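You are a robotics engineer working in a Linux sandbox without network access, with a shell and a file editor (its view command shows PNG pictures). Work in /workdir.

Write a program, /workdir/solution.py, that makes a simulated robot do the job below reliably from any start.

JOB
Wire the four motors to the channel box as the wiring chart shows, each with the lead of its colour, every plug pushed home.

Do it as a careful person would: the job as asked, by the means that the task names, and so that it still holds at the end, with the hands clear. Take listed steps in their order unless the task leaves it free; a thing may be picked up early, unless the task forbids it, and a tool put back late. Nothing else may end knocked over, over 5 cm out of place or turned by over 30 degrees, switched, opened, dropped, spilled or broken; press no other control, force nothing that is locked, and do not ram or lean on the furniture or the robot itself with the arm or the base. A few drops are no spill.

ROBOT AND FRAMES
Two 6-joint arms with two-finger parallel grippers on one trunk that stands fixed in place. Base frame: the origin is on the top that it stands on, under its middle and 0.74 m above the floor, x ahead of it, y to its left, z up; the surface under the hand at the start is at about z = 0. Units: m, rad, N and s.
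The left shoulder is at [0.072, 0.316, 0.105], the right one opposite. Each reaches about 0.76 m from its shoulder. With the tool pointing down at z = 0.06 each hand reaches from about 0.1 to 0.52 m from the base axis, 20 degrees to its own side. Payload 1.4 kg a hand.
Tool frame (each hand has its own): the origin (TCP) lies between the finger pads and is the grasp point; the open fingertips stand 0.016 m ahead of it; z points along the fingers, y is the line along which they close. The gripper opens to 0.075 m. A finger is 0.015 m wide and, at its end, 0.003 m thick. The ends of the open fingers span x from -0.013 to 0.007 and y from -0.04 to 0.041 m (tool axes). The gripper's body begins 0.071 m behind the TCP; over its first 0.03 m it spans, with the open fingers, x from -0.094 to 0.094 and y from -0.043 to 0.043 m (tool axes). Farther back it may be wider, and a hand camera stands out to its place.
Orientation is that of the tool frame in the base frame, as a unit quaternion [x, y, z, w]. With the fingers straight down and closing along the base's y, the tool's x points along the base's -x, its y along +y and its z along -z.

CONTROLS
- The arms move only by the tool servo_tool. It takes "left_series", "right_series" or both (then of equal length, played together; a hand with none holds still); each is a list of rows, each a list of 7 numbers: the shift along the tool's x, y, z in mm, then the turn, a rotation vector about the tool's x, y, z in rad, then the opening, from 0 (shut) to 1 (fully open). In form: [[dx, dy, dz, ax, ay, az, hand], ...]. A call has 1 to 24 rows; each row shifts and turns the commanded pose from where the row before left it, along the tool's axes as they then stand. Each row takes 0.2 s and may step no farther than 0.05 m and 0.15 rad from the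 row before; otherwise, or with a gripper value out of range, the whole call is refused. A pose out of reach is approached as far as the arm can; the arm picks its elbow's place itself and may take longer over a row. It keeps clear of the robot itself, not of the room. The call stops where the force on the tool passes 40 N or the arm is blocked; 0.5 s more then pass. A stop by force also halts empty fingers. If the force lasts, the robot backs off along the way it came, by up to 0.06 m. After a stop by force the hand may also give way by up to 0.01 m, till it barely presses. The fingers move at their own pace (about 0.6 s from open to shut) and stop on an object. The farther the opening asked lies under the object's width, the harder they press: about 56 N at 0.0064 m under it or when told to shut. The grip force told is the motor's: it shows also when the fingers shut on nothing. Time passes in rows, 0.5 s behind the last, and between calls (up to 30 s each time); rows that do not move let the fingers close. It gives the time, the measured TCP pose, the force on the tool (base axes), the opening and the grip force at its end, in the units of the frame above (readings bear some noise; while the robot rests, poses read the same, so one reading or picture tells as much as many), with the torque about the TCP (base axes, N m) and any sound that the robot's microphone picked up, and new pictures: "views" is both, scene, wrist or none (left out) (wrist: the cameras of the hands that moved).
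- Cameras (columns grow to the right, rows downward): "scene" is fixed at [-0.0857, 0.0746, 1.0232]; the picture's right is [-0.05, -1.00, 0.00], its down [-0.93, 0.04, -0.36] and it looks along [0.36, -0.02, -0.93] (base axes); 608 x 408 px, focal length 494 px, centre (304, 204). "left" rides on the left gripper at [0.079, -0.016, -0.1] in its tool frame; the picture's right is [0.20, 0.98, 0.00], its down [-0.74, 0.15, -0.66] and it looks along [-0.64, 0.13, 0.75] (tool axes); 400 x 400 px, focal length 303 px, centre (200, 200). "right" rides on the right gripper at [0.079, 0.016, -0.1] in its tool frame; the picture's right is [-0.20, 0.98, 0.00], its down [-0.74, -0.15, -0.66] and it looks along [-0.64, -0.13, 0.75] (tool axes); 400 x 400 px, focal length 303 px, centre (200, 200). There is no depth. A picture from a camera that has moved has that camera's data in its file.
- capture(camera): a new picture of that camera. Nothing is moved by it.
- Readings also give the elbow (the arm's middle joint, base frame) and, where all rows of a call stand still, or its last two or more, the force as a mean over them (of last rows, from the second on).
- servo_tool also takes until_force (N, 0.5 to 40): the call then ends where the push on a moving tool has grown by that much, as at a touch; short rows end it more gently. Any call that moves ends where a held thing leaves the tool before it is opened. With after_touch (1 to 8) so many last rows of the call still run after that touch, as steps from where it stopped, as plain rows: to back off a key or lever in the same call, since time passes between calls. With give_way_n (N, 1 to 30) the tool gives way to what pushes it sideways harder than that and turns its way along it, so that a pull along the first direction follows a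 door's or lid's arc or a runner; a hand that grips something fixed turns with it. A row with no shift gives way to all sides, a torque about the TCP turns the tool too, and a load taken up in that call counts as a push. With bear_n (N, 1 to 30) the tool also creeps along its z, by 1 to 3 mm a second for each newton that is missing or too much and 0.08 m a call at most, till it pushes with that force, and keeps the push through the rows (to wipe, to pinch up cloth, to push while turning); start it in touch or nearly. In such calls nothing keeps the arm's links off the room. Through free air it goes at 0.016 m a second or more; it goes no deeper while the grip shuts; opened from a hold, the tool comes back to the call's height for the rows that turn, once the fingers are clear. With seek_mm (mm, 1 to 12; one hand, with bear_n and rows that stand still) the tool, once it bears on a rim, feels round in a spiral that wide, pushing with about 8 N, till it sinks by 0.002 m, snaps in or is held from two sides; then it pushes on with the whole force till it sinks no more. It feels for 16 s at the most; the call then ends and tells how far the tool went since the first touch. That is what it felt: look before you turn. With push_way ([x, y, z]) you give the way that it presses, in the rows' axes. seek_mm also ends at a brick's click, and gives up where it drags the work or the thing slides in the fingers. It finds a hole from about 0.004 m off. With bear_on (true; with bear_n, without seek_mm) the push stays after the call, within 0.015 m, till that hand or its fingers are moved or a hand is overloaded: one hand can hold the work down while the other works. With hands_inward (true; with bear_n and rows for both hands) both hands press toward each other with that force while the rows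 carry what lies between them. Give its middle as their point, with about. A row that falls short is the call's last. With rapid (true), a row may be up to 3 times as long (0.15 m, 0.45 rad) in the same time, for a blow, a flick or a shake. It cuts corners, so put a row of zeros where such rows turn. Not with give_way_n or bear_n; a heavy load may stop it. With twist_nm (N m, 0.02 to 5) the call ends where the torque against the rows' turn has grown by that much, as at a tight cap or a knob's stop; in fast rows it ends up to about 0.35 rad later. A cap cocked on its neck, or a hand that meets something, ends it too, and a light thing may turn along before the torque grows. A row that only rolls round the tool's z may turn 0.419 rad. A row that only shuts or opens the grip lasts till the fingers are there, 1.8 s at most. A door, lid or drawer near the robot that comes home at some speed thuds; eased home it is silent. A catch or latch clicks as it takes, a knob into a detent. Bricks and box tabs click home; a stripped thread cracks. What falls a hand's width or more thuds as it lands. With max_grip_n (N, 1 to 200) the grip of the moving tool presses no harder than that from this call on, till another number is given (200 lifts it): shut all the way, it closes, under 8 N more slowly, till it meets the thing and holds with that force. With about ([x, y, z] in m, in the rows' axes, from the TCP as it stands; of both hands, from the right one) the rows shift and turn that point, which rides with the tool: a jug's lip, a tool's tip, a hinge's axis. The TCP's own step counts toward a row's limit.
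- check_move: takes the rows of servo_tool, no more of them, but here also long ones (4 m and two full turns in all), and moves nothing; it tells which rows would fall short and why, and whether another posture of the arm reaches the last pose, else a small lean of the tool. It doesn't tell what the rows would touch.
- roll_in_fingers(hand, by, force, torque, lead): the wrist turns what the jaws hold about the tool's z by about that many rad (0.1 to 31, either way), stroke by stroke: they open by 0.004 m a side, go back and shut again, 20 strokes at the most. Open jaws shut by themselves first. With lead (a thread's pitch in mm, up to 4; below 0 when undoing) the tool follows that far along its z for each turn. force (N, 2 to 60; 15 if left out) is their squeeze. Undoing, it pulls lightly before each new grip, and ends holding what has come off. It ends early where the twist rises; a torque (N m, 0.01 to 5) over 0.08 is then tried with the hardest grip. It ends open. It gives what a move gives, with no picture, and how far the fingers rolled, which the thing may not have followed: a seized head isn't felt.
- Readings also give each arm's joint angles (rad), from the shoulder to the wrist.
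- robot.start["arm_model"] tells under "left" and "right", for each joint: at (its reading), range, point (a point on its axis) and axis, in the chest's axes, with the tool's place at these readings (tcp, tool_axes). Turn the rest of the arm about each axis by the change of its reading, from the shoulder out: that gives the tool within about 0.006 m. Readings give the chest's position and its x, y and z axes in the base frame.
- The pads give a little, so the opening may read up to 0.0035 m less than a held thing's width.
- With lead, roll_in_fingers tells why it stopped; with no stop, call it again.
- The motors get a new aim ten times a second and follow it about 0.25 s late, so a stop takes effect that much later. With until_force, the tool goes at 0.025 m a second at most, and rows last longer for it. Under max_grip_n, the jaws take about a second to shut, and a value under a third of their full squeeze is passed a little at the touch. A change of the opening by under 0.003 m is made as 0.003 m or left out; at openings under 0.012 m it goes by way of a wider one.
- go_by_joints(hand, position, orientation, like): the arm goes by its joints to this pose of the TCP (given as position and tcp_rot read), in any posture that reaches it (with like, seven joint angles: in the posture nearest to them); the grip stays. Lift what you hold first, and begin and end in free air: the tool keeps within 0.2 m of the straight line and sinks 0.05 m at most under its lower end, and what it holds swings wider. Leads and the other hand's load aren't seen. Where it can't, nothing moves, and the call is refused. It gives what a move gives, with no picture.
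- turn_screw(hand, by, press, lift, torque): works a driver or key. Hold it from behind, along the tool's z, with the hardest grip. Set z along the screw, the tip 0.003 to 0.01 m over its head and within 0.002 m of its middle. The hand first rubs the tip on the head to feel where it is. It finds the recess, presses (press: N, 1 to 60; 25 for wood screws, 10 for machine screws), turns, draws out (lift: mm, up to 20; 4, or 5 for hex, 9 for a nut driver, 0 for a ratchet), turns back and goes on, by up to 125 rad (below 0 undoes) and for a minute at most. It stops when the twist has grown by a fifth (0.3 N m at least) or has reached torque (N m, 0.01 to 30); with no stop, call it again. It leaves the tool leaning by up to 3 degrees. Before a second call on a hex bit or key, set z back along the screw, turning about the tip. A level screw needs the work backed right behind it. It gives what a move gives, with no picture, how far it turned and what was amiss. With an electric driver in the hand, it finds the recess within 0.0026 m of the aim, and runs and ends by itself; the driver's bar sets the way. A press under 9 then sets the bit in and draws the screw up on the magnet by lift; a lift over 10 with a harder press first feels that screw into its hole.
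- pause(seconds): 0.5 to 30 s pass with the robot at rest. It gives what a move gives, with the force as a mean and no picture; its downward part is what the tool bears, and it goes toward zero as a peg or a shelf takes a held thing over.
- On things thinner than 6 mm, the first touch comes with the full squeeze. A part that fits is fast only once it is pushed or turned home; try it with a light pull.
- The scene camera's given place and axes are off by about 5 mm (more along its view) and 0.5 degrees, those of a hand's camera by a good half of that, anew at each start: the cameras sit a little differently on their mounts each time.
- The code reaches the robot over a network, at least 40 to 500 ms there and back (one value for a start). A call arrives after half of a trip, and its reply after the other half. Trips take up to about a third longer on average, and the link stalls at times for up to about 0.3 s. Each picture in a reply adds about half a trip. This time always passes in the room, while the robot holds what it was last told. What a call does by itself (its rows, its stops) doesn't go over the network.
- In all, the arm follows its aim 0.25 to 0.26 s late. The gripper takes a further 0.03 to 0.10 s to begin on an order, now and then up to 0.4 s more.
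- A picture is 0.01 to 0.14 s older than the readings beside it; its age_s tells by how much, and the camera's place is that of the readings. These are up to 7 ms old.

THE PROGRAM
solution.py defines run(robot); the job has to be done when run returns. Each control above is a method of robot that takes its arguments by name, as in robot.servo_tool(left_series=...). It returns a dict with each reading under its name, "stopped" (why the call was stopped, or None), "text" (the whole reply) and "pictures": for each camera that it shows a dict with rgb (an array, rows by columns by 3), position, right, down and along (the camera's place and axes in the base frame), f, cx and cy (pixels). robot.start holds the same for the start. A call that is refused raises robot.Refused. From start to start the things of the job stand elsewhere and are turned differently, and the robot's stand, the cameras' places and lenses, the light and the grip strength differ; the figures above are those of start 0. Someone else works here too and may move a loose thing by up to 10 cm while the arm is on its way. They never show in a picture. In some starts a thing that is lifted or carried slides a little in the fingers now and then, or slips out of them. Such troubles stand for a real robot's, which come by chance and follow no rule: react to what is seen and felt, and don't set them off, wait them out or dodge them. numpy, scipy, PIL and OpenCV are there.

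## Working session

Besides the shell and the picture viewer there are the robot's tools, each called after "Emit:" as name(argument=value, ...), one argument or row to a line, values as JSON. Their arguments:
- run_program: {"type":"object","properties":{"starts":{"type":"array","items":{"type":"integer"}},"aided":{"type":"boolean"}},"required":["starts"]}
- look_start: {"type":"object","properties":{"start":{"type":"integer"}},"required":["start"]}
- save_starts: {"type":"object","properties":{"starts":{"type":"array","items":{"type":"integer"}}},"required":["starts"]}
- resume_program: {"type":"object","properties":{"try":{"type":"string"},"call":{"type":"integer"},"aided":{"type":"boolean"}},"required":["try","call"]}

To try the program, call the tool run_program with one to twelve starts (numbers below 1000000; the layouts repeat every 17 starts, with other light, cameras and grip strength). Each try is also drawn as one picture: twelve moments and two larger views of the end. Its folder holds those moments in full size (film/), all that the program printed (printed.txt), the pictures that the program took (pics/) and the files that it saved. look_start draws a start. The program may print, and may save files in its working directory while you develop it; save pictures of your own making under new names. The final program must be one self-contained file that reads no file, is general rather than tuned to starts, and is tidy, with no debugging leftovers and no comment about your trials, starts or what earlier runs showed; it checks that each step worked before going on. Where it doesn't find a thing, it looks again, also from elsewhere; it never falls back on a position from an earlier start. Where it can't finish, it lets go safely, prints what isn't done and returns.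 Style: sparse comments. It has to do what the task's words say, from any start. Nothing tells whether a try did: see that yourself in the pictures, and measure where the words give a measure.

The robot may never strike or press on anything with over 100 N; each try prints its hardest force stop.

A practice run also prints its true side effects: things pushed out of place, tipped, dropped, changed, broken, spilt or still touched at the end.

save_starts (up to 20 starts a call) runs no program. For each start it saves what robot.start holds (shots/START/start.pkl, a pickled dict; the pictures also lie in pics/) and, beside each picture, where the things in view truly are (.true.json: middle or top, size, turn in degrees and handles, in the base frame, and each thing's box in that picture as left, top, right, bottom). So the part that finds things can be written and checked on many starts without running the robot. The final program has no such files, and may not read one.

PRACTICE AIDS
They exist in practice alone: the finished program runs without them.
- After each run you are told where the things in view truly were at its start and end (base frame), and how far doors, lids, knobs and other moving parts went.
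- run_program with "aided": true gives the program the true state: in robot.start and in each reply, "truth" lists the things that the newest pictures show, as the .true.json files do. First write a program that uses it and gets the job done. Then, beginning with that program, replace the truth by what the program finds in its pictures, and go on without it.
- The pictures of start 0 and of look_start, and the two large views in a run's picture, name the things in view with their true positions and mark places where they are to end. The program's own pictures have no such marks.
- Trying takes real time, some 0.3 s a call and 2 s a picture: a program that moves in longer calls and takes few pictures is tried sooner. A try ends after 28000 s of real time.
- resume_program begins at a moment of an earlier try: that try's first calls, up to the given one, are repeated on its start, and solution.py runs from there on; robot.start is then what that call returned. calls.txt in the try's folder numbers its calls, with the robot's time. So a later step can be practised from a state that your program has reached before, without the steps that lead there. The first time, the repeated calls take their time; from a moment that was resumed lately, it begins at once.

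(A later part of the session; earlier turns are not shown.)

```bash
cd /workdir && cat src/f_hand.py
```

```text
# ---------------------------------------------------------------- what a hand does

def bearing(plug):
    return np.arctan2(plug[1, 0], plug[0, 0])


def level(plug, table=0.0):
    return flat(plug[0, 3], plug[1, 3], table + Plug.HALF[2], bearing(plug))


def grasp_pose(turn, pitch):
    """The tool's pose in a plug's frame, with the fingertips as low as the plug's underside."""
    height = 0.0167 * np.cos(pitch) + 0.0057 * np.sin(pitch) - Plug.HALF[2]
    return flat(0, 0, 0, turn) @ tool_pose((-0.025 * np.sin(pitch), 0, height), 0, pitch)


class Hand:
    # Turn, pitch and most twist of the hand on a plug. Only the first suits a socket; the others lay a plug elsewhere.
    STYLES = ((0, np.pi / 6, 0.3), (np.pi, np.pi / 6, 0.3), (0, 0.1, 0.6), (np.pi, 0.1, 0.6))
    GRASP = grasp_pose(*STYLES[0][:2])
    HALF_OPEN = 0.4
    FINGERTIPS = np.array([(0.0057, 0.016, 0.0166), (0.0057, -0.016, 0.0166)])
    SHAPE = np.vstack([*finger_parts(0.03), corners((-0.055, -0.058, -0.1), (0.03, 0.058, -0.071)),
                       corners((0.06, -0.035, -0.125), (0.1, 0.035, -0.08)), (0.11, 0, -0.13)])
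    # Points of the left hand, each with the distance that the robot keeps between it and the arm's own upright axis.
    BULGES = np.array([(0.052, -0.022, -0.168, 0.073), (0.104, -0.014, -0.122, 0.062),
                       (-0.003, 0.05, -0.045, 0.086), (-0.003, -0.05, -0.045, 0.086)])
    FIRM, SLID = (0.0025, 0.0002, 0.0005, 0.01, 0.04, 0.006), (0.005, 0.0002, 0.002, 0.01, 0.15, 0.006)
    STANDOFF, HANG = 0.0045, 0.43
    PUSHES = (4, 7, 10, 13, 15, 17, 18, 19, 20, 21, 22)

    def __init__(self, arm, rig):
        self.arm, self.rig, self.camera = arm, rig, HandCamera(arm, arm.robot.start)
        self.side = np.sign(arm.kin.base[1])
        out = np.radians(40) * (self.side > 0)
        self.rest = tool_pose(arm.kin.base * [1, 1, 0] + apply(flat(0, 0, 0.18, out), (0.27, 0, 0)), out, 0.35)
        self.parked, self.calibrated, self.table = False, False, 0.002
        self.held, self.gripped, self.colour = None, None, None

    def clear(self, pose):
        """Whether the hand stays off the rig, the chart behind it and the robot's own feet."""
        points, (x, y, _) = apply(pose, self.SHAPE), self.arm.kin.base
        bulges = apply(pose, self.BULGES[:, :3] * [1, self.side, 1])
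        if ((np.linalg.norm(bulges[:, :2] - (x, y), axis=1) < self.BULGES[:, 3]).any()
                or np.linalg.norm(points[:, :2], axis=1).min() < 0.06
                or np.linalg.norm(points[:, :2] - (x, -y), axis=1).min() < 0.135):
            return False
        if not self.rig.known:
            return True
        x, y, z = apply(inverse(self.rig.pose), points).T
        on_rig = (abs(y) < 0.255) & ((x > -0.003) & (z < 0.058) | (x > 0.025) & (z < 0.1))
        return not (on_rig | (x > 0.08 + 0.3 * z)).any()

    def reaches(self, pose, margin=0.08):
        return self.clear(pose) and self.arm.kin.margin(self.arm.joints_for(pose)) > margin

    def grasp_for(self, plug, style=STYLES[0], margin=0.09):
        """A grasp of a lying plug that the arm reaches, or None. The closing fingers take out its twist."""
        turn, pitch, most = style
        for twist in sorted(np.arange(-most, most + 0.01, 0.15), key=abs):
            grasp = grasp_pose(turn + twist, pitch)
            if all(self.reaches(level(plug, height) @ grasp, margin) for height in (0, 0.045)):
                return grasp
        return None

    def can_grasp(self, plug, style=STYLES[0]):
        return self.grasp_for(plug, style) is not None

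    def before(self, socket, gap, held=None, aside=(0, 0), roll=None):
        """The tool's pose that puts the held plug's tip this far before a socket."""
        plug = self.rig.pose @ shifted(self.rig.seat(socket, roll), [Plug.HALF[0] - Plug.TIP[0] - gap, *aside])
        return plug @ (self.GRASP if held is None else inverse(held))

    def roll_for(self, socket):
        """The least lean toward its own side with which the hand reaches a socket, or None."""
        for roll in -self.side * np.arange(0, 0.5, 0.075):
            if all(self.reaches(shifted(self.before(socket, gap, roll=roll), height * UP), margin)
                   for gap, height, margin in ((-0.009, 0, 0.2), (-0.009, 0.035, 0.12), (0.03, 0.03, 0.09))):
                return roll
        return None

    def can_serve(self, socket):
        return self.roll_for(socket) is not None

    def aloft(self, place, height):
        """A pose high over a place, or a little inward of it, with the hand pointing outward; None if there is none."""
        out = place[:2] - self.arm.kin.base[:2]
        poses = (tool_pose((*(place[:2] - shift * out / np.linalg.norm(out)), height), np.arctan2(out[1], out[0]), pitch)
                 for shift in (0, 0.04, -0.04, -0.08) for pitch in (0.5, 0.8, 1.1, 1.4))
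        return next(filter(self.reaches, poses), None)

    def laying(self, place):
        """The tool's poses that set a hanging plug on the table and draw it straight to lie at place, or None."""
        stops = [self.aloft(apply(place, (along, 0, 0)), height) for along, height in ((0.08, self.HANG), (-0.22, 0.25))]
        return None if any(stop is None for stop in stops) else stops

    def leg(self, start, end, seed, step):
        """Joint readings from start to end, on a straight line or else by the joints; None if something is in the way."""
        arm, last = self.arm, self.arm.joints_for(end)
        paths = [arm.line(start, end, seed, step)]
        if arm.kin.margin(last) > 0.03:
            paths.append(list(np.linspace(seed, last, int(abs(last - seed).max() / (2.5 * step)) + 2)[1:]))
        for path in filter(None, paths):
            poses = [arm.kin.pose(q + arm.offset) for q in path[1:-1]]
            if all(self.clear(pose) and pose[2, 3] > min(start[2, 3], end[2, 3]) - 0.02 for pose in poses):
                return path
        return None

    def route(self, stops, step):
        path = [self.arm.q]
        for start, end in zip(stops, stops[1:]):
            leg = [] if np.allclose(start, end) else self.leg(start, end, path[-1], step)
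            if leg is None:
                return None
            path += leg
        return path[1:]

    def way_to(self, goal, height=0.1, step=0.035):
        """A route up, across and down, or None; if need be the hand turns or swings round further out."""
        arm, base = self.arm, self.arm.kin.base
        ends = [self.raised(pose, height) for pose in (arm.pose, goal)]
        detours = [[]]
        for share in (1, 0.5, 0):
            out = (ends[1] * share + ends[0] * (1 - share))[:3, 3] - base
            place = apply(flat(base[0], base[1], height + 0.01, np.arctan2(out[1], out[0])), (0.24, 0, 0))
            detours.append([frame(place, end[:3, :3]) for end in ends])
        wide, last = arm.joints_for(self.rest), arm.joints_for(goal)
        if last is not None:
            detours.append([arm.kin.pose(np.r_[q[0], wide[1:5], q[5]] + arm.offset) for q in (arm.q, last)])
        paths = (self.route([arm.pose, ends[0], *detour, ends[1], goal], step) for detour in detours)
        return next((path for path in paths if path is not None), None)

    def gets_to(self, pose):
        return self.reaches(pose) and self.way_to(pose) is not None

    def travel(self, goal, height=0.1, step=0.035):
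        arm, start, path = self.arm, self.arm.q, self.way_to(goal, height, step)
        if path is None:
            raise Setback("no free way was found")
        self.parked = False
        if path and not arm.follow(path):
            reached = np.linalg.norm(np.array(path) - arm.q, axis=1).argmin()
            arm.follow([start, *path[:reached]][::-1])
            raise Setback("the arm was stopped on its way")

    def raised(self, pose, height):
        """The pose lifted to a height, or as near to it as the arm can."""
        for rise in np.arange(height - pose[2, 3], 0, -0.015):
            if self.reaches(shifted(pose, rise * UP), 0.04):
                return shifted(pose, rise * UP)
        return pose

    def park(self):
        if self.parked:
            return
        arm = self.arm
        try:
            self.travel(self.rest, 0.13)
        except Setback:
            rest = arm.joints_for(self.rest)
            for turn in (0, 0.15, 0.3):
                up = arm.q + [turn * np.sign(rest[0] - arm.q[0]), -0.25, 0, 0, 0, 0]
                if arm.follow([*np.linspace(arm.q, up, 5)[1:], *np.linspace(up, rest, 25)[1:]]):
                    break
            else:
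                raise
        arm.anchor()
        self.parked = True

    def look_from(self, pose):
        self.arm.opening = 1.0
        self.travel(pose)
        return self.camera.look()

    def touch_down(self, goal):
        """Sinks till the hand is held up; True if that is by the table, whose height is then noted."""
        arm = self.arm
        arm.move(shifted(goal, 0.002 * UP), 0.005, learn=False)
        down, sunk = np.linalg.solve(arm.kin.jacobian(arm.q + arm.offset)[1], np.r_[-0.003 * UP, 0, 0, 0]), []
        for _ in range(9):
            height = arm.pose[2, 3]
            stopped = not arm.send([arm.aim + down])
            sunk.append(height - arm.pose[2, 3])
            note('touch', arm.pose[2, 3] * 1000, sunk[-1] * 1000)
            if stopped or (len(sunk) > 1 and sunk[-1] < 0.0006 and sum(sunk) < 0.003 * len(sunk) - 0.0035):
                touched = apply(arm.pose, self.FINGERTIPS)[:, 2].min()
                arm.send([arm.aim - down * (not stopped)], rest=0)
                if touched < 0.0095:
                    self.table = max(touched, -0.006)
                return touched < 0.0095
        raise Setback("the table was not felt")

    def aim_at(self, colour, plug, errors, span):
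        """Measures a lying plug anew, within the given errors unless it clearly lies otherwise."""
        picture = self.camera.look()
        fit, loose = (plug_outline(picture, colour, plug, spread).search(span, 20).refine((7, 5, 3, 2, 2))
                      for spread in (errors, Plug.LYING))
        fit = loose if loose.share > fit.share + 0.12 else fit
        note('aim', fit, colour, fit is loose)
        if fit.share < 0.6 or fit.seen < 25:
            raise Setback(f"the {colour} plug is not where it was")
        return fit.pose

    def straddle(self, colour, plug, grasp):
        """Sets the open fingers on the table on both sides of a plug; gives the plug's pose."""
        arm, trim = self.arm, np.zeros(3)
        arm.move(level(plug, 0.02) @ grasp, 0.01)
        plug = self.aim_at(colour, level(plug, self.table), (0.004, 0.004, 0.001, 0.08, 0.05, 0.15), 16)
        for attempt in range(4):
            goal = shifted(level(plug, self.table) @ grasp, trim)
            if attempt:
                arm.move(shifted(arm.pose, 0.008 * UP), 0.005)
                arm.opening = self.HALF_OPEN
                arm.move(shifted(goal, 0.008 * UP), 0.005)
            landed = self.touch_down(goal)
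            if landed:
                trim = np.clip(goal[:3, 3] - arm.pose[:3, 3], -0.006, 0.006) * [0.7, 0.7, 0]
            else:
                # A finger stands on a neighbouring plug: sweep that aside.
                note('sweep')
                arm.set_opening(0.8)
            plug = self.aim_at(colour, level(plug, self.table), (0.005, 0.003, 0.0005, 0.08, 0.04, 0.1), 12)
            miss = inverse(level(plug)) @ arm.pose @ inverse(grasp)
            note('miss', self.table * 1000, miss[:3, 3] * 1000, np.degrees(bearing(miss)), np.degrees(heading(grasp)))
            if landed and abs(miss[0, 3]) < 0.0035 and abs(miss[1, 3]) < 0.005 and abs(bearing(miss)) < 0.2:
                return plug
        raise Setback(f"the fingers could not be set around the {colour} plug")

    def pick(self, colour, plug, style):
        self.arm.opening = self.HALF_OPEN
        self.travel(level(plug, 0.04) @ self.grasp_for(plug, style))
        fit = fit_lying(self.camera.look(), colour, [level(plug)], 30)
        note('plugfit', fit, colour)
        if fit.share < 0.65 or fit.seen < 30:
            raise Setback(f"the {colour} plug is not where it was")
        grasp = self.grasp_for(fit.pose, style, 0.06)
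        if grasp is None:
            raise Setback(f"the {colour} plug lies out of this hand's reach")
        self.grip(colour, self.straddle(colour, fit.pose, grasp))

    def grip(self, colour, plug):
        arm = self.arm
        held = inverse(arm.pose) @ plug
        arm.set_opening(0)
        if arm.gap > 0.0128:
            # A cord beside the plug was caught too: grip above it.
            arm.set_opening(self.HALF_OPEN)
            arm.move(shifted(arm.pose, 0.0045 * UP), 0.003)
            held = inverse(arm.pose) @ plug
            arm.set_opening(0)
        note('gap', arm.gap * 1000)
        if not self.grips():
            self.let_go()
            raise Setback(f"the fingers did not close on the {colour} plug")
        along, across = held[:3, 0] * [1, 0, 1] / np.hypot(held[0, 0], held[2, 0]), [0, np.sign(held[1, 1]), 0]
        self.colour = colour
        self.held = self.gripped = frame(held[:3, 3] * [1, 0, 1], np.transpose([along, across, np.cross(along, across)]))

    def grips(self):
        return 0.009 < self.arm.gap < 0.0128

    def check_grip(self):
        if not self.grips():
            raise Setback(f"the {self.colour} plug slipped out")

    def haul(self, path):
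        """Takes the held plug along a route bit by bit, and back again if a cord holds the hand."""
        if path is None:
            raise Setback("no free way was found")
        arm, passed, loads = self.arm, [self.arm.q], []
        for q in path:
            free = arm.follow([q], rest=0)
            loads.append(arm.load(q))
            note('haul', arm.pose[:3, 3] * 1000, np.linalg.norm((arm.kin.pose(q + arm.offset) - arm.pose)[:3, 3]) * 1000, loads[-1], arm.reply[arm.hand + '_force'], (arm.q - q) * 1000)
            self.check_grip()
            if not free or np.linalg.norm(loads[-1]) > 11:
                arm.follow(passed[::-1])
                raise Setback(f"a cord holds the {self.colour} plug back")
            passed.append(q)

    def carry(self, goal):
        self.haul(self.way_to(goal, 0.07, 0.025))

    def lay_out(self, place):
        """Lifts the whole lead clear of the others by the held plug and lays its other plug down at place."""
        start = self.arm.pose
        stops = [start, self.raised(start, 0.12), self.aloft(start[:3, 3], self.HANG), *self.laying(place)]
        self.haul(self.route([stop for stop in stops if stop is not None], 0.03))

    def put_down(self, plug):
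        goal = level(plug) @ inverse(self.held)
        goal = shifted(goal, UP * (self.table - apply(goal, self.FINGERTIPS)[:, 2].min()))
        self.carry(shifted(goal, 0.015 * UP))
        self.touch_down(goal)
        self.let_go()

    def tug(self, stops):
        """Pinches a lying cord with the tool at the first stop and takes it to the others in turn."""
        arm = self.arm
        arm.opening = self.HALF_OPEN
        self.travel(shifted(stops[0], 0.03 * UP))
        self.touch_down(shifted(stops[0], self.table * UP))
        try:
            arm.set_opening(0)
            for stop in stops:
                note('tug', arm.gap * 1000)
                if not 0.0005 < arm.gap < 0.0045:
                    raise Setback("the fingers did not keep hold of the cord")
                arm.move(shifted(stop, 0.012 * UP), 0.01)
        finally:
            self.let_go()

    def let_go(self):
        arm = self.arm
        arm.set_opening(self.HALF_OPEN)
        self.held = None
        inward = (arm.kin.base - arm.pose[:3, 3]) * [0.02, 0.02, 0]
        for k in range(3):
            path = arm.line(arm.pose, shifted(arm.pose, 0.035 * UP + k * inward), arm.q, 0.012)
            if path and arm.follow(path):
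                return

    def measure_plug(self, picture):
        """Corrects where the plug sits in the fingers."""
        view = copy.copy(picture)
        for colour in COLOURS:
            if colour not in ("black", self.colour):
                view.free = view.free * (1 - cv2.dilate(colour_mask(picture, colour).astype(np.uint8), disc(2)))
        if self.colour == "black":
            holes = [cone((0, Rig.SOCKET_RADIUS)) + self.rig.socket(name) for name in Rig.SOCKETS]
            view.cover(inverse(picture.pose) @ self.rig.pose, holes, 2)
        expected = picture.pose @ inverse(self.camera.mount) @ self.gripped
        firm = plug_outline(view, self.colour, expected, self.FIRM, 1.5).refine((3, 2, 2))
        slid = plug_outline(view, self.colour, expected, self.SLID, 1.5).search(14, 24).refine((4, 3, 2, 2))
        note('held', firm, self.colour)
        note('slid', slid, self.colour)
        if slid.share > max(0.8, firm.share + 0.15) and slid.seen > 0.7 * firm.seen:
            self.held = self.gripped = self.camera.mount @ slid.place(slid.x)
        elif firm.share > 0.55 and firm.seen > 20:
            self.held = self.camera.mount @ firm.place(firm.x)

    def sight(self, span=8):
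        """Measures the held plug and the rig in one picture; gives what the arm's own pose then lacks."""
        picture = self.camera.look()
        self.check_grip()
        rig_view = copy.copy(picture)
        rig_view.cover(inverse(self.camera.mount) @ self.held, Plug.PARTS, 4)
        if not self.rig.measure(self.arm, rig_view, span, 8, 0.45):
            self.rig.lost = True
            raise Setback("the rig is not where it was")
        picture.pose = rig_view.pose
        self.measure_plug(picture)
        return picture.pose @ inverse(self.arm.pose @ self.camera.mount)

    def run_up(self, goal, trim, beyond=0.0):
        """Backs off and comes up to the goal in one go, so that no joint sticks; gives the joints' miss."""
        arm, end = self.arm, self.arm.joints_for(goal)
        if arm.kin.margin(end) < 0.02:
            raise Setback(f"the {self.colour} plug sits askew in the fingers")
        forward = np.linalg.solve(arm.kin.jacobian(end + arm.offset)[1], np.r_[self.rig.pose[:3, 0], 0, 0, 0])
        side = np.where(forward > 0, 1, -1)
        run = side * np.maximum(abs(forward) * 0.011, 0.7 * Arm.FRICTION)
        lead = side * (arm.band[1] - arm.band[0]) / 2
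        start, last = end + arm.band.mean(0) - run, end + arm.band.mean(0) + lead + trim
        back = np.where(side * (arm.q - end + run) > 0, -lead, lead)
        aims = [start + back, start + back, start + lead + trim, last - forward * 0.004, last]
        if not arm.send(aims + [last + forward * beyond] * (beyond > 0)):
            raise Setback("the arm was stopped")
        return end - arm.q

    def tip_error(self, socket, aside, lack):
        """From the held plug's tip to where it is aimed on the socket's mouth, in the rig's axes."""
        tip = apply(inverse(self.rig.pose) @ lack @ self.arm.pose @ self.held, Plug.TIP)
        return self.rig.socket(socket) + [0, *aside] - tip

    def line_up(self, socket, aside, lack):
        """Practises the last stretch till the plug's tip arrives on the socket's axis, then sets it in."""
        trim, errors = np.zeros(6), []
        for attempt in range(7):
            miss = self.run_up(inverse(lack) @ self.before(socket, self.STANDOFF, self.held, aside), trim)
            trim += np.clip(miss, -0.015, 0.015) * 0.7 / (1 + 0.2 * attempt)
            if attempt == 0:
                lack = self.sight()
            note('line', self.tip_error(socket, aside, lack) * 1000)
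            errors.append(self.tip_error(socket, aside, lack)[1:])
            if attempt and np.linalg.norm(errors[-1]) < 0.0005 + 0.0001 * attempt:
                break
            if attempt > 3 and np.linalg.norm(np.mean(errors[-3:], 0)) > 0.004:
                raise Setback(f"a cord holds the {self.colour} plug back")
        self.run_up(inverse(lack) @ self.before(socket, self.STANDOFF, self.held, aside), trim, self.STANDOFF + 0.003)
        note('set', self.tip_error(socket, aside, lack) * 1000)
        return max(0, self.tip_error(socket, aside, lack)[0] + 0.003)

    def push(self, lead=0.0, insist=False):
        """Pushes straight on with rising force, from an aim that is lead ahead; True once the plug has snapped home."""
        arm, way = self.arm, self.rig.pose[:3, 0]
        J = arm.kin.jacobian(arm.q + arm.offset)[1]
        forward, per_newton = np.linalg.solve(J, np.r_[way, 0, 0, 0]), way @ J[:3] / arm.STIFFNESS
        base, origin, heard = arm.aim - forward * lead, arm.pose[:3, 3], len(arm.sounds)
        force, depths = 2, [0.0]

        def press(forces):
            free = arm.send([base + forward * depths[-1] + per_newton * f for f in forces], rest=1)
            depths.append((arm.pose[:3, 3] - origin) @ way)
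            return free

        for goal in self.PUSHES:
            free, force = press(np.linspace(force, goal, 3)[1:]), goal
            home = any("snap" in sound for sound in arm.sounds[heard:])
            note('push', force, depths[-1] * 1000, ((arm.pose[:3, 3] - origin) @ self.rig.pose[:3, 1:3]) * 1000)
            beside_hole = force >= 13 and depths[-1] - depths[1] < 0.00032 * force
            if home or not free or (beside_hole and not insist):
                break
        if free:
            press(np.linspace(force, 0, 5)[1:])
        self.rig.doubt(0.001, 0.003)
        return home

    def insert(self, socket):
        arm = self.arm
        self.rig.rolls[socket] = self.roll_for(socket) or 0.0
        note('roll', self.rig.rolls[socket])
        self.carry(shifted(self.before(socket, 0.022, self.held), 0.025 * UP))
        lack = self.sight(20)
        for attempt, aside in enumerate(0.0015 * np.array([(0, 0), (0, 0), (0, 1), (0, -1), (1, 0), (-1, 0)])):
            if not self.reaches(inverse(lack) @ self.before(socket, -0.008, self.held), 0.04):
                raise Setback(f"the {self.colour} plug sits askew in the fingers")
            near = inverse(lack) @ self.before(socket, 0.01, self.held, aside)
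            arm.move(frame([*near[:2, 3], max(near[2, 3], arm.pose[2, 3])], near[:3, :3]), 0.008, rest=0)
            arm.move(near, 0.008)
            home = self.push(self.line_up(socket, aside, lack), insist=attempt == 1)
            note('result', socket, aside * 1000, home, self)
            if home:
                self.rig.taken.add(socket)
                return self.let_go()
            arm.move(shifted(arm.pose, -0.026 * self.rig.pose[:3, 0]), 0.004)
            lack = self.sight()
        raise Setback(f"the {self.colour} plug did not go into socket {socket}")

    def press_home(self, colour, plug):
        """Grips a plug that hangs loose in its socket and pushes it home."""
        self.arm.opening = self.HALF_OPEN
        self.travel(shifted(plug @ self.GRASP, 0.035 * UP))
        for height in (0.02, 0.0):
            picture = self.camera.look()
            lack = np.eye(4)
            if self.rig.measure(self.arm, picture, 12, 8, 0.45):
                lack = picture.pose @ inverse(self.arm.pose @ self.camera.mount)
            self.arm.move(inverse(lack) @ shifted(plug @ self.GRASP, height * UP), 0.005)
        self.grip(colour, inverse(lack) @ plug)
        self.push(insist=True)
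        note('pressed', colour)
        self.let_go()
```

```bash
cd /workdir && cat src/e_plug.py src/dev.py; cat st.py top.py
```

```text
# ---------------------------------------------------------------- plugs and the chart

COLOURS = ("red", "black", "green", "blue")


def cone(*rings):
    turns = np.arange(12) * np.pi / 6
    return np.array([(x, radius * np.cos(a), radius * np.sin(a)) for x, radius in rings for a in turns])


class Plug:
    """A plug's frame lies in the middle of its body, with x toward the pin."""
    HALF = np.array([0.0126, 0.0058, 0.0058])
    TIP = np.array([0.0215, 0, 0])
    BODY = np.vstack([corners(-half, half) for half in HALF - 0.0012 * (1 - np.eye(3))])
    PARTS = [BODY, cone((-0.0126, 0.004), (-0.0238, 0.0024)), cone((-0.0238, 0.0019), (-0.036, 0.0019))]
    LYING = (0.004, 0.004, 0.002, 0.15, 0.07, 0.2)


def colour_mask(picture, colour):
    if colour != "black":
        return (picture.tint(colour) > 0.24) & (picture.free > 0)
    around = cv2.morphologyEx(picture.grey, cv2.MORPH_CLOSE, np.ones((61, 61), np.uint8))
    return (picture.grey < 0.58 * around) & (np.ptp(picture.rgb, axis=2) < 0.3 * picture.grey + 6) & (picture.free > 0)


def plug_outline(picture, colour, pose, errors, spacing=2.5):
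    """Prepares the fit of a plug that is expected at pose, with errors along and about its own axes."""
    def marks(T):
        points, normals = picture.silhouette(T, Plug.PARTS, spacing)
        firm = points[:, 0] > -0.035
        return points[firm], -normals[firm], np.where(points[firm, 0] < -0.024, 2.5, 0.6)

    if colour == "black":
        image = -4 * np.log(picture.rgb.max(2) + 5)
    else:
        image = picture.chroma(colour) / 15
    expected = inverse(picture.pose) @ pose
    return OutlineFit(picture, image, lambda x: expected @ frame(x[:3], rot(x[3:])), marks, np.diag(errors) ** 2, 0.45)


def fit_lying(picture, colour, poses, span):
    """The best fit of a lying plug near one of the poses, either way round."""
    fits = [plug_outline(picture, colour, pose @ flat(0, 0, 0, turn), Plug.LYING).search(span, 12).refine((5, 3, 2, 2))
            for pose in poses for turn in (0, np.pi)]
    return max(fits, key=lambda fit: fit.share)


def find_plugs(picture, colour, wanted):
    """Poses of the plugs of one colour that lie on the table, at points for which wanted is true."""
    mask = colour_mask(picture, colour)
    points = picture.on_plane(np.argwhere(mask)[:, ::-1], Plug.HALF[2])
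    ranges = apply(inverse(picture.pose), points)[:, 2]
    radii = cv2.distanceTransform(mask.astype(np.uint8), cv2.DIST_L2, 5)[mask] * ranges / picture.f
    left, found = (radii > 0.0042) & (ranges < 0.42) & wanted(points), []
    while left.any():
        k = np.argmax(radii * left)
        left &= np.linalg.norm(points - points[k], axis=1) > max(0.014, 2 * radii[k])
        if radii[k] > 0.012:
            continue
        span = int(0.012 * picture.f / ranges[k])
        rough = [plug_outline(picture, colour, flat(*points[k], yaw), (0.003, 0.003, 1e-4, 1e-3, 1e-3, 1.0)).search(span, 30)
                 for yaw in (0, np.pi)]
        fit = fit_lying(picture, colour, [fit.pose for fit in rough], span // 2)
        note('plugfit', fit, colour)
        if fit.share > 0.72 and fit.seen > 22:
            left &= np.linalg.norm(apply(inverse(fit.pose), points) / [2, 1, 1], axis=1) > 0.012
            if all(np.linalg.norm(fit.pose[:3, 3] - other[:3, 3]) > 0.01 for other in found):
                found.append(fit.pose)
    return found


def trace_cord(picture, colour, plug):
    """Poses along the cord behind a lying plug, with x toward the plug."""
    points = picture.on_plane(np.argwhere(colour_mask(picture, colour))[:, ::-1], 0.004)
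    poses = [plug @ frame((-0.025, 0, 0))]
    for _ in range(10):
        x, y, _ = apply(inverse(poses[-1]), points).T
        onward = (abs(np.hypot(x, y) - 0.015) < 0.002) & (x < -0.011)
        if onward.sum() < 3:
            break
        x, y = np.median(x[onward]), np.median(y[onward])
        poses.append(poses[-1] @ flat(x, y, 0, np.arctan2(-y, -x)))
    return poses[1:]


def clutter(picture, plugs=(), colours=COLOURS):
    """Points of the table that leads cover, apart from the given plugs, and the area of each."""
    mask = np.any([colour_mask(picture, colour) for colour in colours], 0)
    for plug in plugs:
        mask &= ~picture.area(inverse(picture.pose) @ plug, Plug.PARTS, 3)
    points = picture.on_plane(np.argwhere(mask)[:, ::-1], 0.004)
    return points, (apply(inverse(picture.pose), points)[:, 2] / picture.f) ** 2


def crowding(plug, points, areas):
    """How much lies where the fingers would go, in lengths of cord."""
    x, y, _ = apply(inverse(plug), points).T
    return areas[(abs(x) < 0.018) & (abs(y) < 0.02)].sum() / 0.004


def read_chart(picture):
    """The two sockets of each colour, from the row of eight dots at which the chart's wires end; else None."""
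    darkest = picture.rgb.min(2)
    ink = (darkest < 0.62 * cv2.morphologyEx(darkest, cv2.MORPH_CLOSE, disc(9))) & (picture.free > 0)
    fine = cv2.resize(ink.astype(np.float32), None, fx=2, fy=2, interpolation=cv2.INTER_CUBIC) > 0.5
    thickness = cv2.distanceTransform(fine.astype(np.uint8), cv2.DIST_L2, 5) / 2
    tints = {colour: picture.tint(colour) for colour in COLOURS if colour != "black"}
    for radius in np.arange(4.4, 2.3, -0.2):
        dots = cv2.connectedComponentsWithStats((thickness > radius).astype(np.uint8))[3][1:] / 2 - 0.25
        dots = dots[np.argsort(-dots @ picture.pose[1, :2])]
        for first, last in itertools.combinations(range(len(dots)), 2):
            along, between = dots[last] - dots[first], dots[first:last + 1]
            row = between[abs((between - dots[first]) @ [along[1], -along[0]]) < 2 * np.linalg.norm(along)]
            if len(row) != len(Rig.SOCKETS):
                continue
            wiring = {colour: [] for colour in COLOURS}
            for name, dot in zip(Rig.SOCKETS, row):
                strength, colour = max((sample(tint, dot[None])[0], colour) for colour, tint in tints.items())
                wiring[colour if strength > 0.16 else "black"].append(name)
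            if all(sorted(name.isdigit() for name in ends) == [False, True] for ends in wiring.values()):
                return wiring
    return None


import pickle, time, traceback
np.set_printoptions(suppress=True,linewidth=200,precision=1)
OUT=open('out.txt','w'); LOG=open('replies.txt','w'); FITS=[]; STATE={'n':0,'t':0,'truth':[]}
def fmt(x):
    if isinstance(x,np.ndarray): return '['+' '.join('%.1f'%v if abs(x).max()>0.6 else '%.3f'%v for v in x.ravel())+']'
    if isinstance(x,(float,np.floating)): return '%.4g'%x
    return str(x)
def note(tag,*a):
    a=list(a)
    if a and isinstance(a[0],OutlineFit):
        f=a[0]; T=f.place(f.x); p=f.picture
        FITS.append(dict(tag=tag,call=STATE['n'],id=id(p),data=p.data,free=np.packbits(p.free>0),pose=p.pose.copy(),T=T,uv=p.pixels(apply(T,f.points)),misses=f.misses,share=f.share,info=a[1:],x=f.x,T0=f.place(0*f.x),truth=STATE['truth']))
        a[0]='#%d share %.2f seen %d bloom %.2f x %s %s'%(len(FITS)-1,f.share,f.seen,f.bloom,f.x[:3]*1000,np.degrees(f.x[3:]))
        if tag in('plugfit','aim'): a.append((p.pose@T)[:3,3]*1000)
    if tag=='result':
        h=a.pop()
        if a[2]:
            keep=h.held,h.gripped,h.rig.place,h.rig.spread,[A.offset for A in h.rig.arms.values()]
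            try:
                lack=h.sight(); S=inverse(lack@h.arm.pose)@h.rig.pose@h.rig.seat(a[0]); P=inverse(S)@keep[0]; Q=inverse(S)@h.held
                a+=['err',h.colour,h.arm.hand,apply(P,Plug.TIP)*1000-Plug.TIP*1000,np.degrees(rotvec(P[:3,:3])),'seated',Q[:3,3]*1000]; FITS[-1].update(seat=inverse(h.camera.mount)@S,mount=h.camera.mount,gripped=keep[1])
            except Setback: pass
            h.held,h.gripped=keep[:2]
        G=inverse(h.GRASP); D=inverse(G)@h.held; a+=['held',D[:3,3]*1000,np.degrees(rotvec(D[:3,:3]))]
    print('%d %.0f'%(STATE['n'],STATE['t']),tag,*[fmt(x) for x in a],file=OUT,flush=True)
_pi=Picture.__init__
def _init(self,data,pose=None): _pi(self,data,pose); self.data=data
Picture.__init__=_init
class Spy:
    def __init__(s,r): s.r=r; s.start=r.start; s.Refused=r.Refused
    def __getattr__(s,k):
        def f(**a):
            o=getattr(s.r,k)(**a); STATE['n']+=1; STATE['t']=o.get('clock',STATE['t'])
            if o.get('truth'): STATE['truth']=o['truth']
            LOG.write('--- %d %s %s\n%s\n'%(STATE['n'],k,{x:(len(y) if isinstance(y,list) else y) for x,y in a.items()},o.get('text'))); LOG.flush()
            if o.get('stopped'): note('STOP',o['stopped'])
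            if 'out of reach' in o.get('text',''): note('STOP',[l for l in o['text'].split('\n') if 'out of reach' in l])
            if o.get('heard'): note('HEARD',o['heard'])
            return o
        return f
_send=Arm.send
def _s(self,*a,**k):
    r=_send(self,*a,**k); LOG.write('LAG %d %s q %s lag %s\n'%(STATE['n'],self.hand,np.round(self.q,2).tolist(),np.round((self.aim-self.q)*1000).tolist())); return r
Arm.send=_s
_run=run
def run(robot):
    try: _run(Spy(robot))
    except Exception: note('CRASH',traceback.format_exc()); print('crash')
    finally: pickle.dump(FITS,open('fits.pkl','wb'))
import glob,sys,re
for p in sys.argv[1:]:
  for d in sorted(glob.glob('runs/%s*'%p)):
    try: L=open(d+'/out.txt').read().split('\n')
    except: continue
    s=int(d.split('start')[1]); seq=[]
    for l in L:
        w=l.split()
        if len(w)<3: continue
        if w[2]=='do': seq.append((w[3][:3]+w[4][:1] if w[3]!='tug' else 'TUG')+('~' if ' to ' in l else ''))
        elif w[2]=='SETBACK': seq.append('!')
        elif w[2]=='HEARD' and 'pop' in l: seq.append('POP')
        elif w[2]=='CRASH': seq.append('CRASH')
        elif w[2]=='STOP': seq.append('STOP')
        elif w[2]=='pressed': seq.append('press')
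        elif w[2]=='result' and w[6 if w[5].endswith(']') else 5]=='False': seq.append('x')
    pr=[l for l in open(d+'/printed.txt').read().split('\n') if l.startswith(('All','Not'))]
    print(d[5:8],s,'L%d'%(s%17),L[-2].split()[1]+'s',' '.join(seq)[:150],'|',(pr or ['?'])[-1][:40])
# top.py run:call ... : hand pictures rectified to the table
from t18 import *
import sys
ims=[]
for a in sys.argv[1:]:
    run,calls=a.split(':'); F=fits(run)
    for c in calls.split(','):
        f=min([f for f in F if f['tag'] in('rig','plugfit')],key=lambda f:(abs(f['call']-int(c)),f['tag']=='rig')); p=pic(f)
        c0=p.on_plane(np.array([[200,170.]]),0)[0]
        ys,xs=np.meshgrid(c0[1]+np.arange(0.2,-0.2,-0.001),np.arange(0.42,0.08,-0.001))
        P=np.stack([xs,ys,0*xs+0.004],-1); uv=p.project(P).astype(np.float32)
        o=cv2.remap(f['data']['rgb'],uv[...,0],uv[...,1],cv2.INTER_LINEAR); o=(255*(o/np.percentile(o,99)).clip(0,1)**.7).astype(np.uint8)
        for y in np.arange(-0.4,0.6,0.1): cv2.putText(o,'%.1f'%y,(int((c0[1]+0.2-y)*1000)-12,335),0,0.4,(255,255,0),1)
        cv2.putText(o,'%s %d'%(run[-2:],f['call']),(5,18),0,0.6,(255,255,0),2); ims.append(o[:340,:400])
while len(ims)%4: ims.append(ims[0]*0)
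cv2.imwrite('v/a.png',np.vstack([np.hstack(ims[i:i+4]) for i in range(0,len(ims),4)])[...,::-1])
```

```bash
cd /workdir && cat src/c_vision.py src/d_rig.py
```

```text
# ---------------------------------------------------------------- pictures and outlines

def camera_pose(data):
    axes = np.transpose([data["right"], data["down"], data["along"]])
    return frame(data["position"], Rotation.from_matrix(axes).as_matrix())


def nudged(T, x):
    """T shifted by x[:3] and turned about its own origin by x[3:]."""
    return frame(T[:3, 3] + x[:3], rot(x[3:]) @ T[:3, :3])


def corners(low, high):
    return np.array([(x, y, z) for x in (low[0], high[0]) for y in (low[1], high[1]) for z in (low[2], high[2])])


def sample(image, uv):
    return map_coordinates(image, [uv[..., 1], uv[..., 0]], order=1, mode="nearest")


def disc(radius):
    return cv2.getStructuringElement(cv2.MORPH_ELLIPSE, (2 * radius + 1, 2 * radius + 1))


def finger_parts(gap):
    """Convex pieces of the two fingers, in the tool frame."""
    knee = [(5.7, 0, -10.7), (5.7, 7.4, -10.7), (-15, 0, 5.6)]
    tip = knee + [(5.7, 0, 16), (5.7, 2.7, 16), (-5.1, 0, 16)]
    shank = knee + [(5.7, 25.1, -53), (5.7, 25.1, -72), (5.7, 0, -72), (-51, 0, -47.5)]
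    return [(np.array(part) * 1e-3 + [0, gap / 2, 0]) * [1, side, 1] for side in (1, -1) for part in (tip, shank)]


class Picture:
    def __init__(self, data, pose=None):
        rgb = cv2.GaussianBlur(data["rgb"].astype(np.float32), (0, 0), 0.6)
        self.grey = rgb.mean(2)
        lit = (self.grey > np.percentile(self.grey, 45)) & (rgb.max(2) < 250)
        self.rgb = rgb / np.median(rgb[lit] / self.grey[lit, None], 0)
        self.f, self.centre = data["f"], np.array([data["cx"], data["cy"]]) - 0.5
        self.pose = camera_pose(data) if pose is None else pose
        self.free = np.ones(self.grey.shape, np.float32)

    def pixels(self, points):
        """Pixels of points given in the camera's frame."""
        return points[..., :2] / np.maximum(points[..., 2:], 0.01) * self.f + self.centre

    def project(self, points):
        return self.pixels(apply(inverse(self.pose), points))

    def on_plane(self, uv, z):
        rays = np.c_[(uv - self.centre) / self.f, np.ones(len(uv))] @ self.pose[:3, :3].T
        return self.pose[:3, 3] + rays * (z - self.pose[2, 3]) / np.minimum(rays[:, 2:], -0.02)

    def shows(self, uv):
        inside = (uv > 2).all(-1) & (uv < np.array(self.grey.shape[::-1]) - 3).all(-1)
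        return inside & (sample(self.free, uv) > 0.9)

    def area(self, T, parts, margin):
        """The pixels of convex parts; T leads from their frame to the camera's."""
        mask = np.zeros(self.grey.shape, np.uint8)
        for part in parts:
            hull = cv2.convexHull(np.round(self.pixels(apply(T, part)) * 8).astype(np.int32))
            cv2.fillConvexPoly(mask, hull, 1, shift=3)
        return cv2.dilate(mask, disc(margin)) > 0

    def cover(self, T, parts, margin=2):
        self.free = self.free * ~self.area(T, parts, margin)

    def chroma(self, colour):
        k = ("red", "green", "blue").index(colour)
        return self.rgb[..., k] - np.delete(self.rgb, k, 2).max(2)

    def tint(self, colour):
        """How strongly each pixel leans to red, green or blue, whatever its brightness."""
        return self.chroma(colour) / (self.rgb.max(2) + 12)

    def silhouette(self, T, parts, spacing):
        """Points on the outline of convex parts, with its outward normals in the picture."""
        corner_uv = [self.pixels(apply(T, part)).astype(np.float32) for part in parts]
        hulls = [cv2.convexHull(uv, returnPoints=False)[:, 0] for uv in corner_uv]
        points, normals = [], []
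        for part, uv, hull in zip(parts, corner_uv, hulls):
            others = [other[order] for other, order in zip(corner_uv, hulls) if other is not uv]
            for i, j in zip(hull, np.roll(hull, -1)):
                along = uv[j] - uv[i]
                length = np.linalg.norm(along)
                if length < 1.5:
                    continue
                normal, count = np.array([along[1], -along[0]]) / length, int(length / spacing) + 1
                for t in (np.arange(count) + 0.5) / count:
                    outside = (uv[i] + along * t + normal * 1.5).tolist()
                    if all(cv2.pointPolygonTest(other, outside, False) < 0 for other in others):
                        points.append(part[i] + (part[j] - part[i]) * t)
                        normals.append(normal)
        return np.reshape(points, (-1, 3)), np.reshape(normals, (-1, 2))


class OutlineFit:
    """Fits a model's edges to a picture.

    place(x) leads from the model's frame to the camera's, and x has the covariance spread.
    marks(T) gives points on the model's edges, the ways in which image rises there, and their errors in pixels.
    All edges may lie up to about BLOOM pixels toward their dark or bright side.
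    """
    BLOOM = 0.3

    def __init__(self, picture, image, place, marks, spread, least_rise):
        self.picture, self.image, self.place, self.marks = picture, image, place, marks
        self.spread, self.least_rise = spread, least_rise
        self.x = np.zeros(len(spread))

    @property
    def pose(self):
        return self.picture.pose @ self.place(self.x)

    def lay(self, x):
        T = self.place(x)
        points, normals, errors = self.marks(T)
        return points, self.picture.pixels(apply(T, points)), normals, errors

    def slopes(self, points, uv):
        moved = [self.picture.pixels(apply(self.place(self.x + step), points)) for step in 1e-5 * np.eye(len(self.x))]
        return (np.stack(moved, -1) - uv[..., None]) / 1e-5

    def search(self, span, trials):
        """Finds a first guess by sliding a number of likely outlines over the picture."""
        smooth = cv2.GaussianBlur(self.image, (0, 0), 1.5)
        gy, gx = np.gradient(smooth)
        rises = [np.pad(np.clip((gx * np.cos(a) + gy * np.sin(a)) / self.least_rise, -1, 1) * self.picture.free, span)
                 for a in np.arange(12) * np.pi / 6]
        random, best, size = np.random.default_rng(0), -np.inf, 2 * span + 1
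        for trial in range(trials):
            x = random.multivariate_normal(np.zeros(len(self.x)), self.spread) * (trial > 0)
            if trial > 0.6 * trials:
                x = 0.95 * self.x + 0.3 * x
            points, uv, normals, _ = self.lay(x)
            inside = (uv > 0).all(1) & (uv < np.array(self.image.shape[::-1]) - 1).all(1)
            ways = np.round(np.arctan2(normals[:, 1], normals[:, 0]) * 6 / np.pi).astype(int) % 12
            score = np.zeros((size, size), np.float32)
            for (u, v), way in zip(np.round(uv[inside]).astype(int), ways[inside]):
                score += rises[way][v:v + size, u:u + size]
            if inside.any() and score.max() / len(uv) > best:
                best, self.x = score.max() / len(uv), x
                found = points[inside], uv[inside], np.array(np.unravel_index(score.argmax(), score.shape)[::-1]) - span
        if best > -np.inf:
            for _ in range(3):
                uv = self.picture.pixels(apply(self.place(self.x), found[0]))
                J = self.slopes(found[0], uv).reshape(-1, len(self.x))
                weight = np.linalg.inv(self.spread) * len(uv)
                miss = (found[1] + found[2] - uv).ravel()
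                self.x = self.x + np.linalg.solve(J.T @ J + weight, J.T @ miss - weight @ self.x)
        return self

    def edges(self, uv, normals, reach):
        steps = np.arange(-reach - 2, reach + 2.01, 0.25)
        line = uv[:, None] + normals[:, None] * steps[:, None]
        values, clear = sample(self.image, line), self.picture.shows(line)
        rise, steps = (values[:, 8:] - values[:, :-8]) * (clear[:, 8:] & clear[:, :-8]), steps[4:-4]
        peak = (rise * (1 - 0.3 * (steps / reach) ** 2) * (abs(steps) <= reach)).argmax(1)
        top = rise[np.arange(len(uv)), peak]
        weight = np.maximum(rise - 0.6 * top[:, None], 0) * (abs(steps - steps[peak, None]) <= 2)
        return (weight * steps).sum(1) / (weight.sum(1) + 1e-9), top > self.least_rise

    def refine(self, reaches):
        """Afterwards seen counts the marks in view, and share tells how many of them lie on an edge."""
        prior = block_diag(np.linalg.inv(self.spread), self.BLOOM ** -2)
        for reach in reaches:
            points, uv, normals, errors = self.lay(self.x)
            shown = self.picture.shows(uv + 1.5 * normals) & self.picture.shows(uv - 1.5 * normals)
            points, uv, normals, errors = points[shown], uv[shown], normals[shown], errors[shown]
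            offsets, found = self.edges(uv, normals, reach)
            J, step = np.c_[(self.slopes(points, uv) * normals[..., None]).sum(1), np.ones(len(uv))], np.zeros(len(prior))
            for _ in range(6):
                miss = (offsets - J @ step) / np.maximum(errors, reach / 3)
                weight = found / np.maximum(errors, reach / 4) ** 2 / (1 + miss ** 2)
                normal = J.T @ (weight[:, None] * J) + prior
                step = np.linalg.solve(normal, J.T @ (weight * offsets) - prior[:, :-1] @ self.x)
            self.x = self.x + step[:-1]
        self.points, self.misses, self.bloom = points, np.where(found, offsets - J @ step, np.inf), step[-1]
        self.seen, self.remaining = len(points), np.linalg.inv(normal)[:-1, :-1]
        self.share = (abs(self.misses) < 0.7 + errors / 2).sum() / max(self.seen, 1)
        return self


class HandCamera:
    """The camera of an arm, with its place on the hand measured from the outline of the fingers."""
    RAIL = corners((-0.05, -0.1, -0.08), (0.012, 0.1, -0.066))

    def __init__(self, arm, start):
        self.arm = arm
        self.mount = inverse(arm.read_pose) @ camera_pose(start["pictures"][arm.hand])
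        self.spread = np.diag([0.004] * 3 + [0.004] * 3) ** 2
        self.sightings = 0

    def measure_mount(self, picture):
        def marks(T):
            points, normals = picture.silhouette(T, finger_parts(self.arm.gap), 5)
            low = points[:, 2] > -0.04
            return points[low], normals[low], np.full(low.sum(), 0.7)

        fit = OutlineFit(picture, np.sqrt(picture.grey), lambda x: inverse(nudged(self.mount, x)), marks,
                         self.spread, 0.4)
        fit = fit.refine((3, 2, 2)) if self.sightings else fit.search(24, 12).refine((6, 4, 3, 2, 2))
        if fit.share > 0.7:
            self.mount, self.spread = nudged(self.mount, fit.x), fit.remaining + 1e-8 * np.eye(6)
            self.sightings += 1

    def look(self):
        self.arm.send([], rest=1, views="wrist")
        picture = Picture(self.arm.reply["pictures"][self.arm.hand])
        if self.sightings < 3 and self.arm.gap > 0.06:
            self.measure_mount(picture)
        picture.pose = self.arm.pose @ self.mount
        picture.cover(inverse(self.mount), finger_parts(self.arm.gap) + [self.RAIL], 1 if self.sightings else 12)
        return picture


# ---------------------------------------------------------------- the rig

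class Rig:
    """Keeps the rig's pose and the offsets of the arms' joint readings, both measured from pictures of the rig.

    The rig's frame has its origin on the table under the middle of the socket face, with x into the sockets.
    """
    SOCKETS = {"FAN": 0.205, "LEFT": 0.13, "1": 0.06, "2": 0.02, "3": -0.02, "4": -0.06, "RIGHT": -0.13, "WINCH": -0.205}
    SOCKET_HEIGHT, SOCKET_RADIUS = 0.028, 0.003
    PLATE = np.array([(0.0007, -0.245, 0.0002), (0.085, 0.245, 0.012)])
    BOXES = np.array([[(0.0007, y - 0.0297, 0.0135), (0.07, y + 0.0297, 0.0465)] for y in (0.205, 0.13, -0.13, -0.205)]
                     + [[(0.0007, -0.0857, 0.0138), (0.074, 0.0857, 0.0545)]])
    JOINT_ERRORS = np.radians([0.8, 0.8, 0.8, 2.5, 2.5, 2.5])
    VIEW_ERRORS = np.array([0.001] * 3 + [0.006] * 3)

    def __init__(self, arms):
        self.arms, self.place, self.taken = arms, np.zeros(3), set()
        self.known, self.lost, self.rolls = False, True, dict.fromkeys(self.SOCKETS, 0.0)
        self.spread = np.diag(np.r_[self.JOINT_ERRORS, self.JOINT_ERRORS, 0, 0, 0]) ** 2
        self.edges = self.list_edges()

    @property
    def pose(self):
        return flat(self.place[0], self.place[1], 0, self.place[2])

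    def socket(self, name):
        return np.array([0, self.SOCKETS[name], self.SOCKET_HEIGHT])

    def seat(self, name, roll=None):
        """The pose of a plug that is home in a socket."""
        return frame(self.socket(name) - [Plug.HALF[0], 0, 0], rot([self.rolls[name] if roll is None else roll, 0, 0]))

    def list_edges(self):
        """Rows of point, direction, brighter side, error in pixels and socket number."""
        rows = []

        def edge(a, b, bright, error):
            a, b = np.array(a), np.array(b)
            count = int(np.linalg.norm(b - a) / 0.009) + 1
            rows.extend([*(a + (b - a) * t), *(b - a), *bright, error, -1] for t in np.arange(1, count + 1) / (count + 1))

        for (front, right, low), (back, left, top) in self.BOXES:
            edge((front, right, low), (front, left, low), UP, 1.5)
            edge((front, right, top), (front, left, top), UP, 0.7)
            for y, inward in ((right, 1), (left, -1)):
                edge((front, y, low), (front, y, top), (0, inward, 0), 1.5)
                edge((front, y, top), (back, y, top), (0, inward, 0), 1.2)
        (front, right, low), (_, left, top) = self.PLATE
        edge((front, right, low), (front, left, low), -UP, 0.9)
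        for y in (right, left):
            edge((front, y, low), (front, y, top), (0, y, 0), 1.5)
        for k, name in enumerate(self.SOCKETS):
            for a in np.arange(10) * np.pi / 5:
                out = np.array([0, np.cos(a), np.sin(a)])
                rows.append([*(self.socket(name) + out * self.SOCKET_RADIUS), 0, -out[2], out[1], *out, 0.5, k])
        return np.array(rows)

    def marks(self, picture, T):
        taken = [k for k, name in enumerate(self.SOCKETS) if name in self.taken]
        rows = self.edges[~np.isin(self.edges[:, 10], taken)]
        sight = inverse(T)[:3, 3] - rows[:, :3] + 1e-9
        entry = (self.BOXES[:, None] + [[0.001], [-0.001]] - rows[None, :, None, :3]) / sight[None, :, None]
        near, far = entry.min(2).max(2), entry.max(2).min(2)
        rows = rows[~((near < far) & (far > 0)).any(0) & (apply(T, rows[:, :3])[:, 2] > 0.04)]
        uv, along, bright = (picture.pixels(apply(T, rows[:, :3] + 1e-4 * way)) for way in (0, rows[:, 3:6], rows[:, 6:9]))
        normals = (along - uv)[:, ::-1] * [1, -1]
        normals *= (np.sign(((bright - uv) * normals).sum(1)) / (np.linalg.norm(normals, axis=1) + 1e-12))[:, None]
        return rows[:, :3], normals, rows[:, 9]

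    def doubt(self, shift, turn):
        self.spread[12:, 12:] += np.diag([shift, shift, turn]) ** 2

    def match(self, arm, picture, span, trials):
        """Fits the rig's edges; also tells how the view depends on the joint offsets and on the rig's place."""
        eye, expected, rig = picture.pose[:3, 3], picture.pose, self.pose
        for name in self.taken:
            picture.cover(inverse(expected) @ rig @ self.seat(name), Plug.PARTS, 4)
        _, points, axes = arm.kin.chain(arm.q + arm.offset)
        first, H = 6 * HANDS.index(arm.hand), np.zeros((6, 15))
        H[:, first:first + 6] = np.vstack([np.cross(axes, eye - points).T, axes.T])
        H[:2, 12:14] = -np.eye(2)
        H[:, 14] = -np.r_[np.cross(UP, eye - rig[:3, 3]), UP]
        fit = OutlineFit(picture, np.sqrt(picture.grey), lambda x: inverse(nudged(expected, x)) @ rig,
                         lambda T: self.marks(picture, T), H @ self.spread @ H.T + np.diag(self.VIEW_ERRORS ** 2), 0.3)
        if span:
            fit.search(span, trials)
        fit.refine((6, 4, 3, 2, 2))
        on_sockets = np.hypot(fit.points[:, 0], fit.points[:, 2] - self.SOCKET_HEIGHT) < 1.01 * self.SOCKET_RADIUS
        if fit.seen < 30 or (on_sockets.sum() > 5 and np.median(abs(fit.misses[on_sockets])) > 1.5):
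            fit.share = 0
        return fit, H

    def accept(self, picture, fit, H):
        gain = self.spread @ H.T @ np.linalg.inv(fit.spread)
        change = gain @ fit.x
        self.spread = self.spread - gain @ (fit.spread - fit.remaining) @ gain.T
        for k, hand in enumerate(HANDS):
            self.arms[hand].offset = self.arms[hand].offset + change[6 * k:6 * k + 6]
        self.place = self.place + change[12:]
        picture.pose, self.known, self.lost = self.pose @ inverse(fit.place(fit.x)), True, False

    def measure(self, arm, picture, span=0, trials=1, least=0.55):
        """Corrects the picture's pose, the rig's and the arm's offsets; False if the rig is not where expected."""
        fit, H = self.match(arm, picture, span, trials)
        note('rig', fit)
        if fit.share >= least:
            self.accept(picture, fit, H)
        return fit.share >= least

    def guesses(self, picture):
        """Where the rig may stand, judged by patches with the pale green of the channel box."""
        tint = picture.tint("green")
        pale = (tint > 0.08) & (tint < 0.33) & (picture.grey > 0.5 * np.median(picture.grey)) & (picture.free > 0)
        pale = cv2.morphologyEx(pale.astype(np.uint8), cv2.MORPH_OPEN, disc(2))
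        count, labels = cv2.connectedComponents(cv2.morphologyEx(pale, cv2.MORPH_CLOSE, disc(2)))
        found = []
        for k in range(1, count):
            points = picture.on_plane(np.argwhere(labels == k)[:, ::-1], 0.016)
            front, aside = np.percentile(points[:, 0], 4), np.median(points[points[:, 0] <= np.median(points[:, 0]), 1])
            if len(points) > 100 and 0.2 < front < 0.55 and abs(aside) < 0.5:
                found.append((len(points), front, aside))
        return [np.array([x, y, 0.0]) for _, x, y in sorted(found, reverse=True)]

    def find(self, arm, picture):
        """Looks for the rig anywhere in the picture."""
        before, matches = (self.place, self.spread.copy()), []
        self.spread[12:], self.spread[:, 12:] = 0, 0
        self.doubt(0.02, 0.05)
        for guess in self.guesses(picture)[:1]:
            for aside in (0, 0.03, -0.03, 0.06, -0.06):
                self.place = guess + [0, aside, 0]
                matches.append((self.place, *self.match(arm, picture, 30, 30)))
        if not any(fit.share > 0.72 and fit.seen > 100 for _, fit, _ in matches):
            self.place, self.spread = before
            return False
        self.place, fit, H = max(matches, key=lambda match: match[1].share * match[1].seen ** 0.5)
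        self.accept(picture, fit, H)
        return True
```

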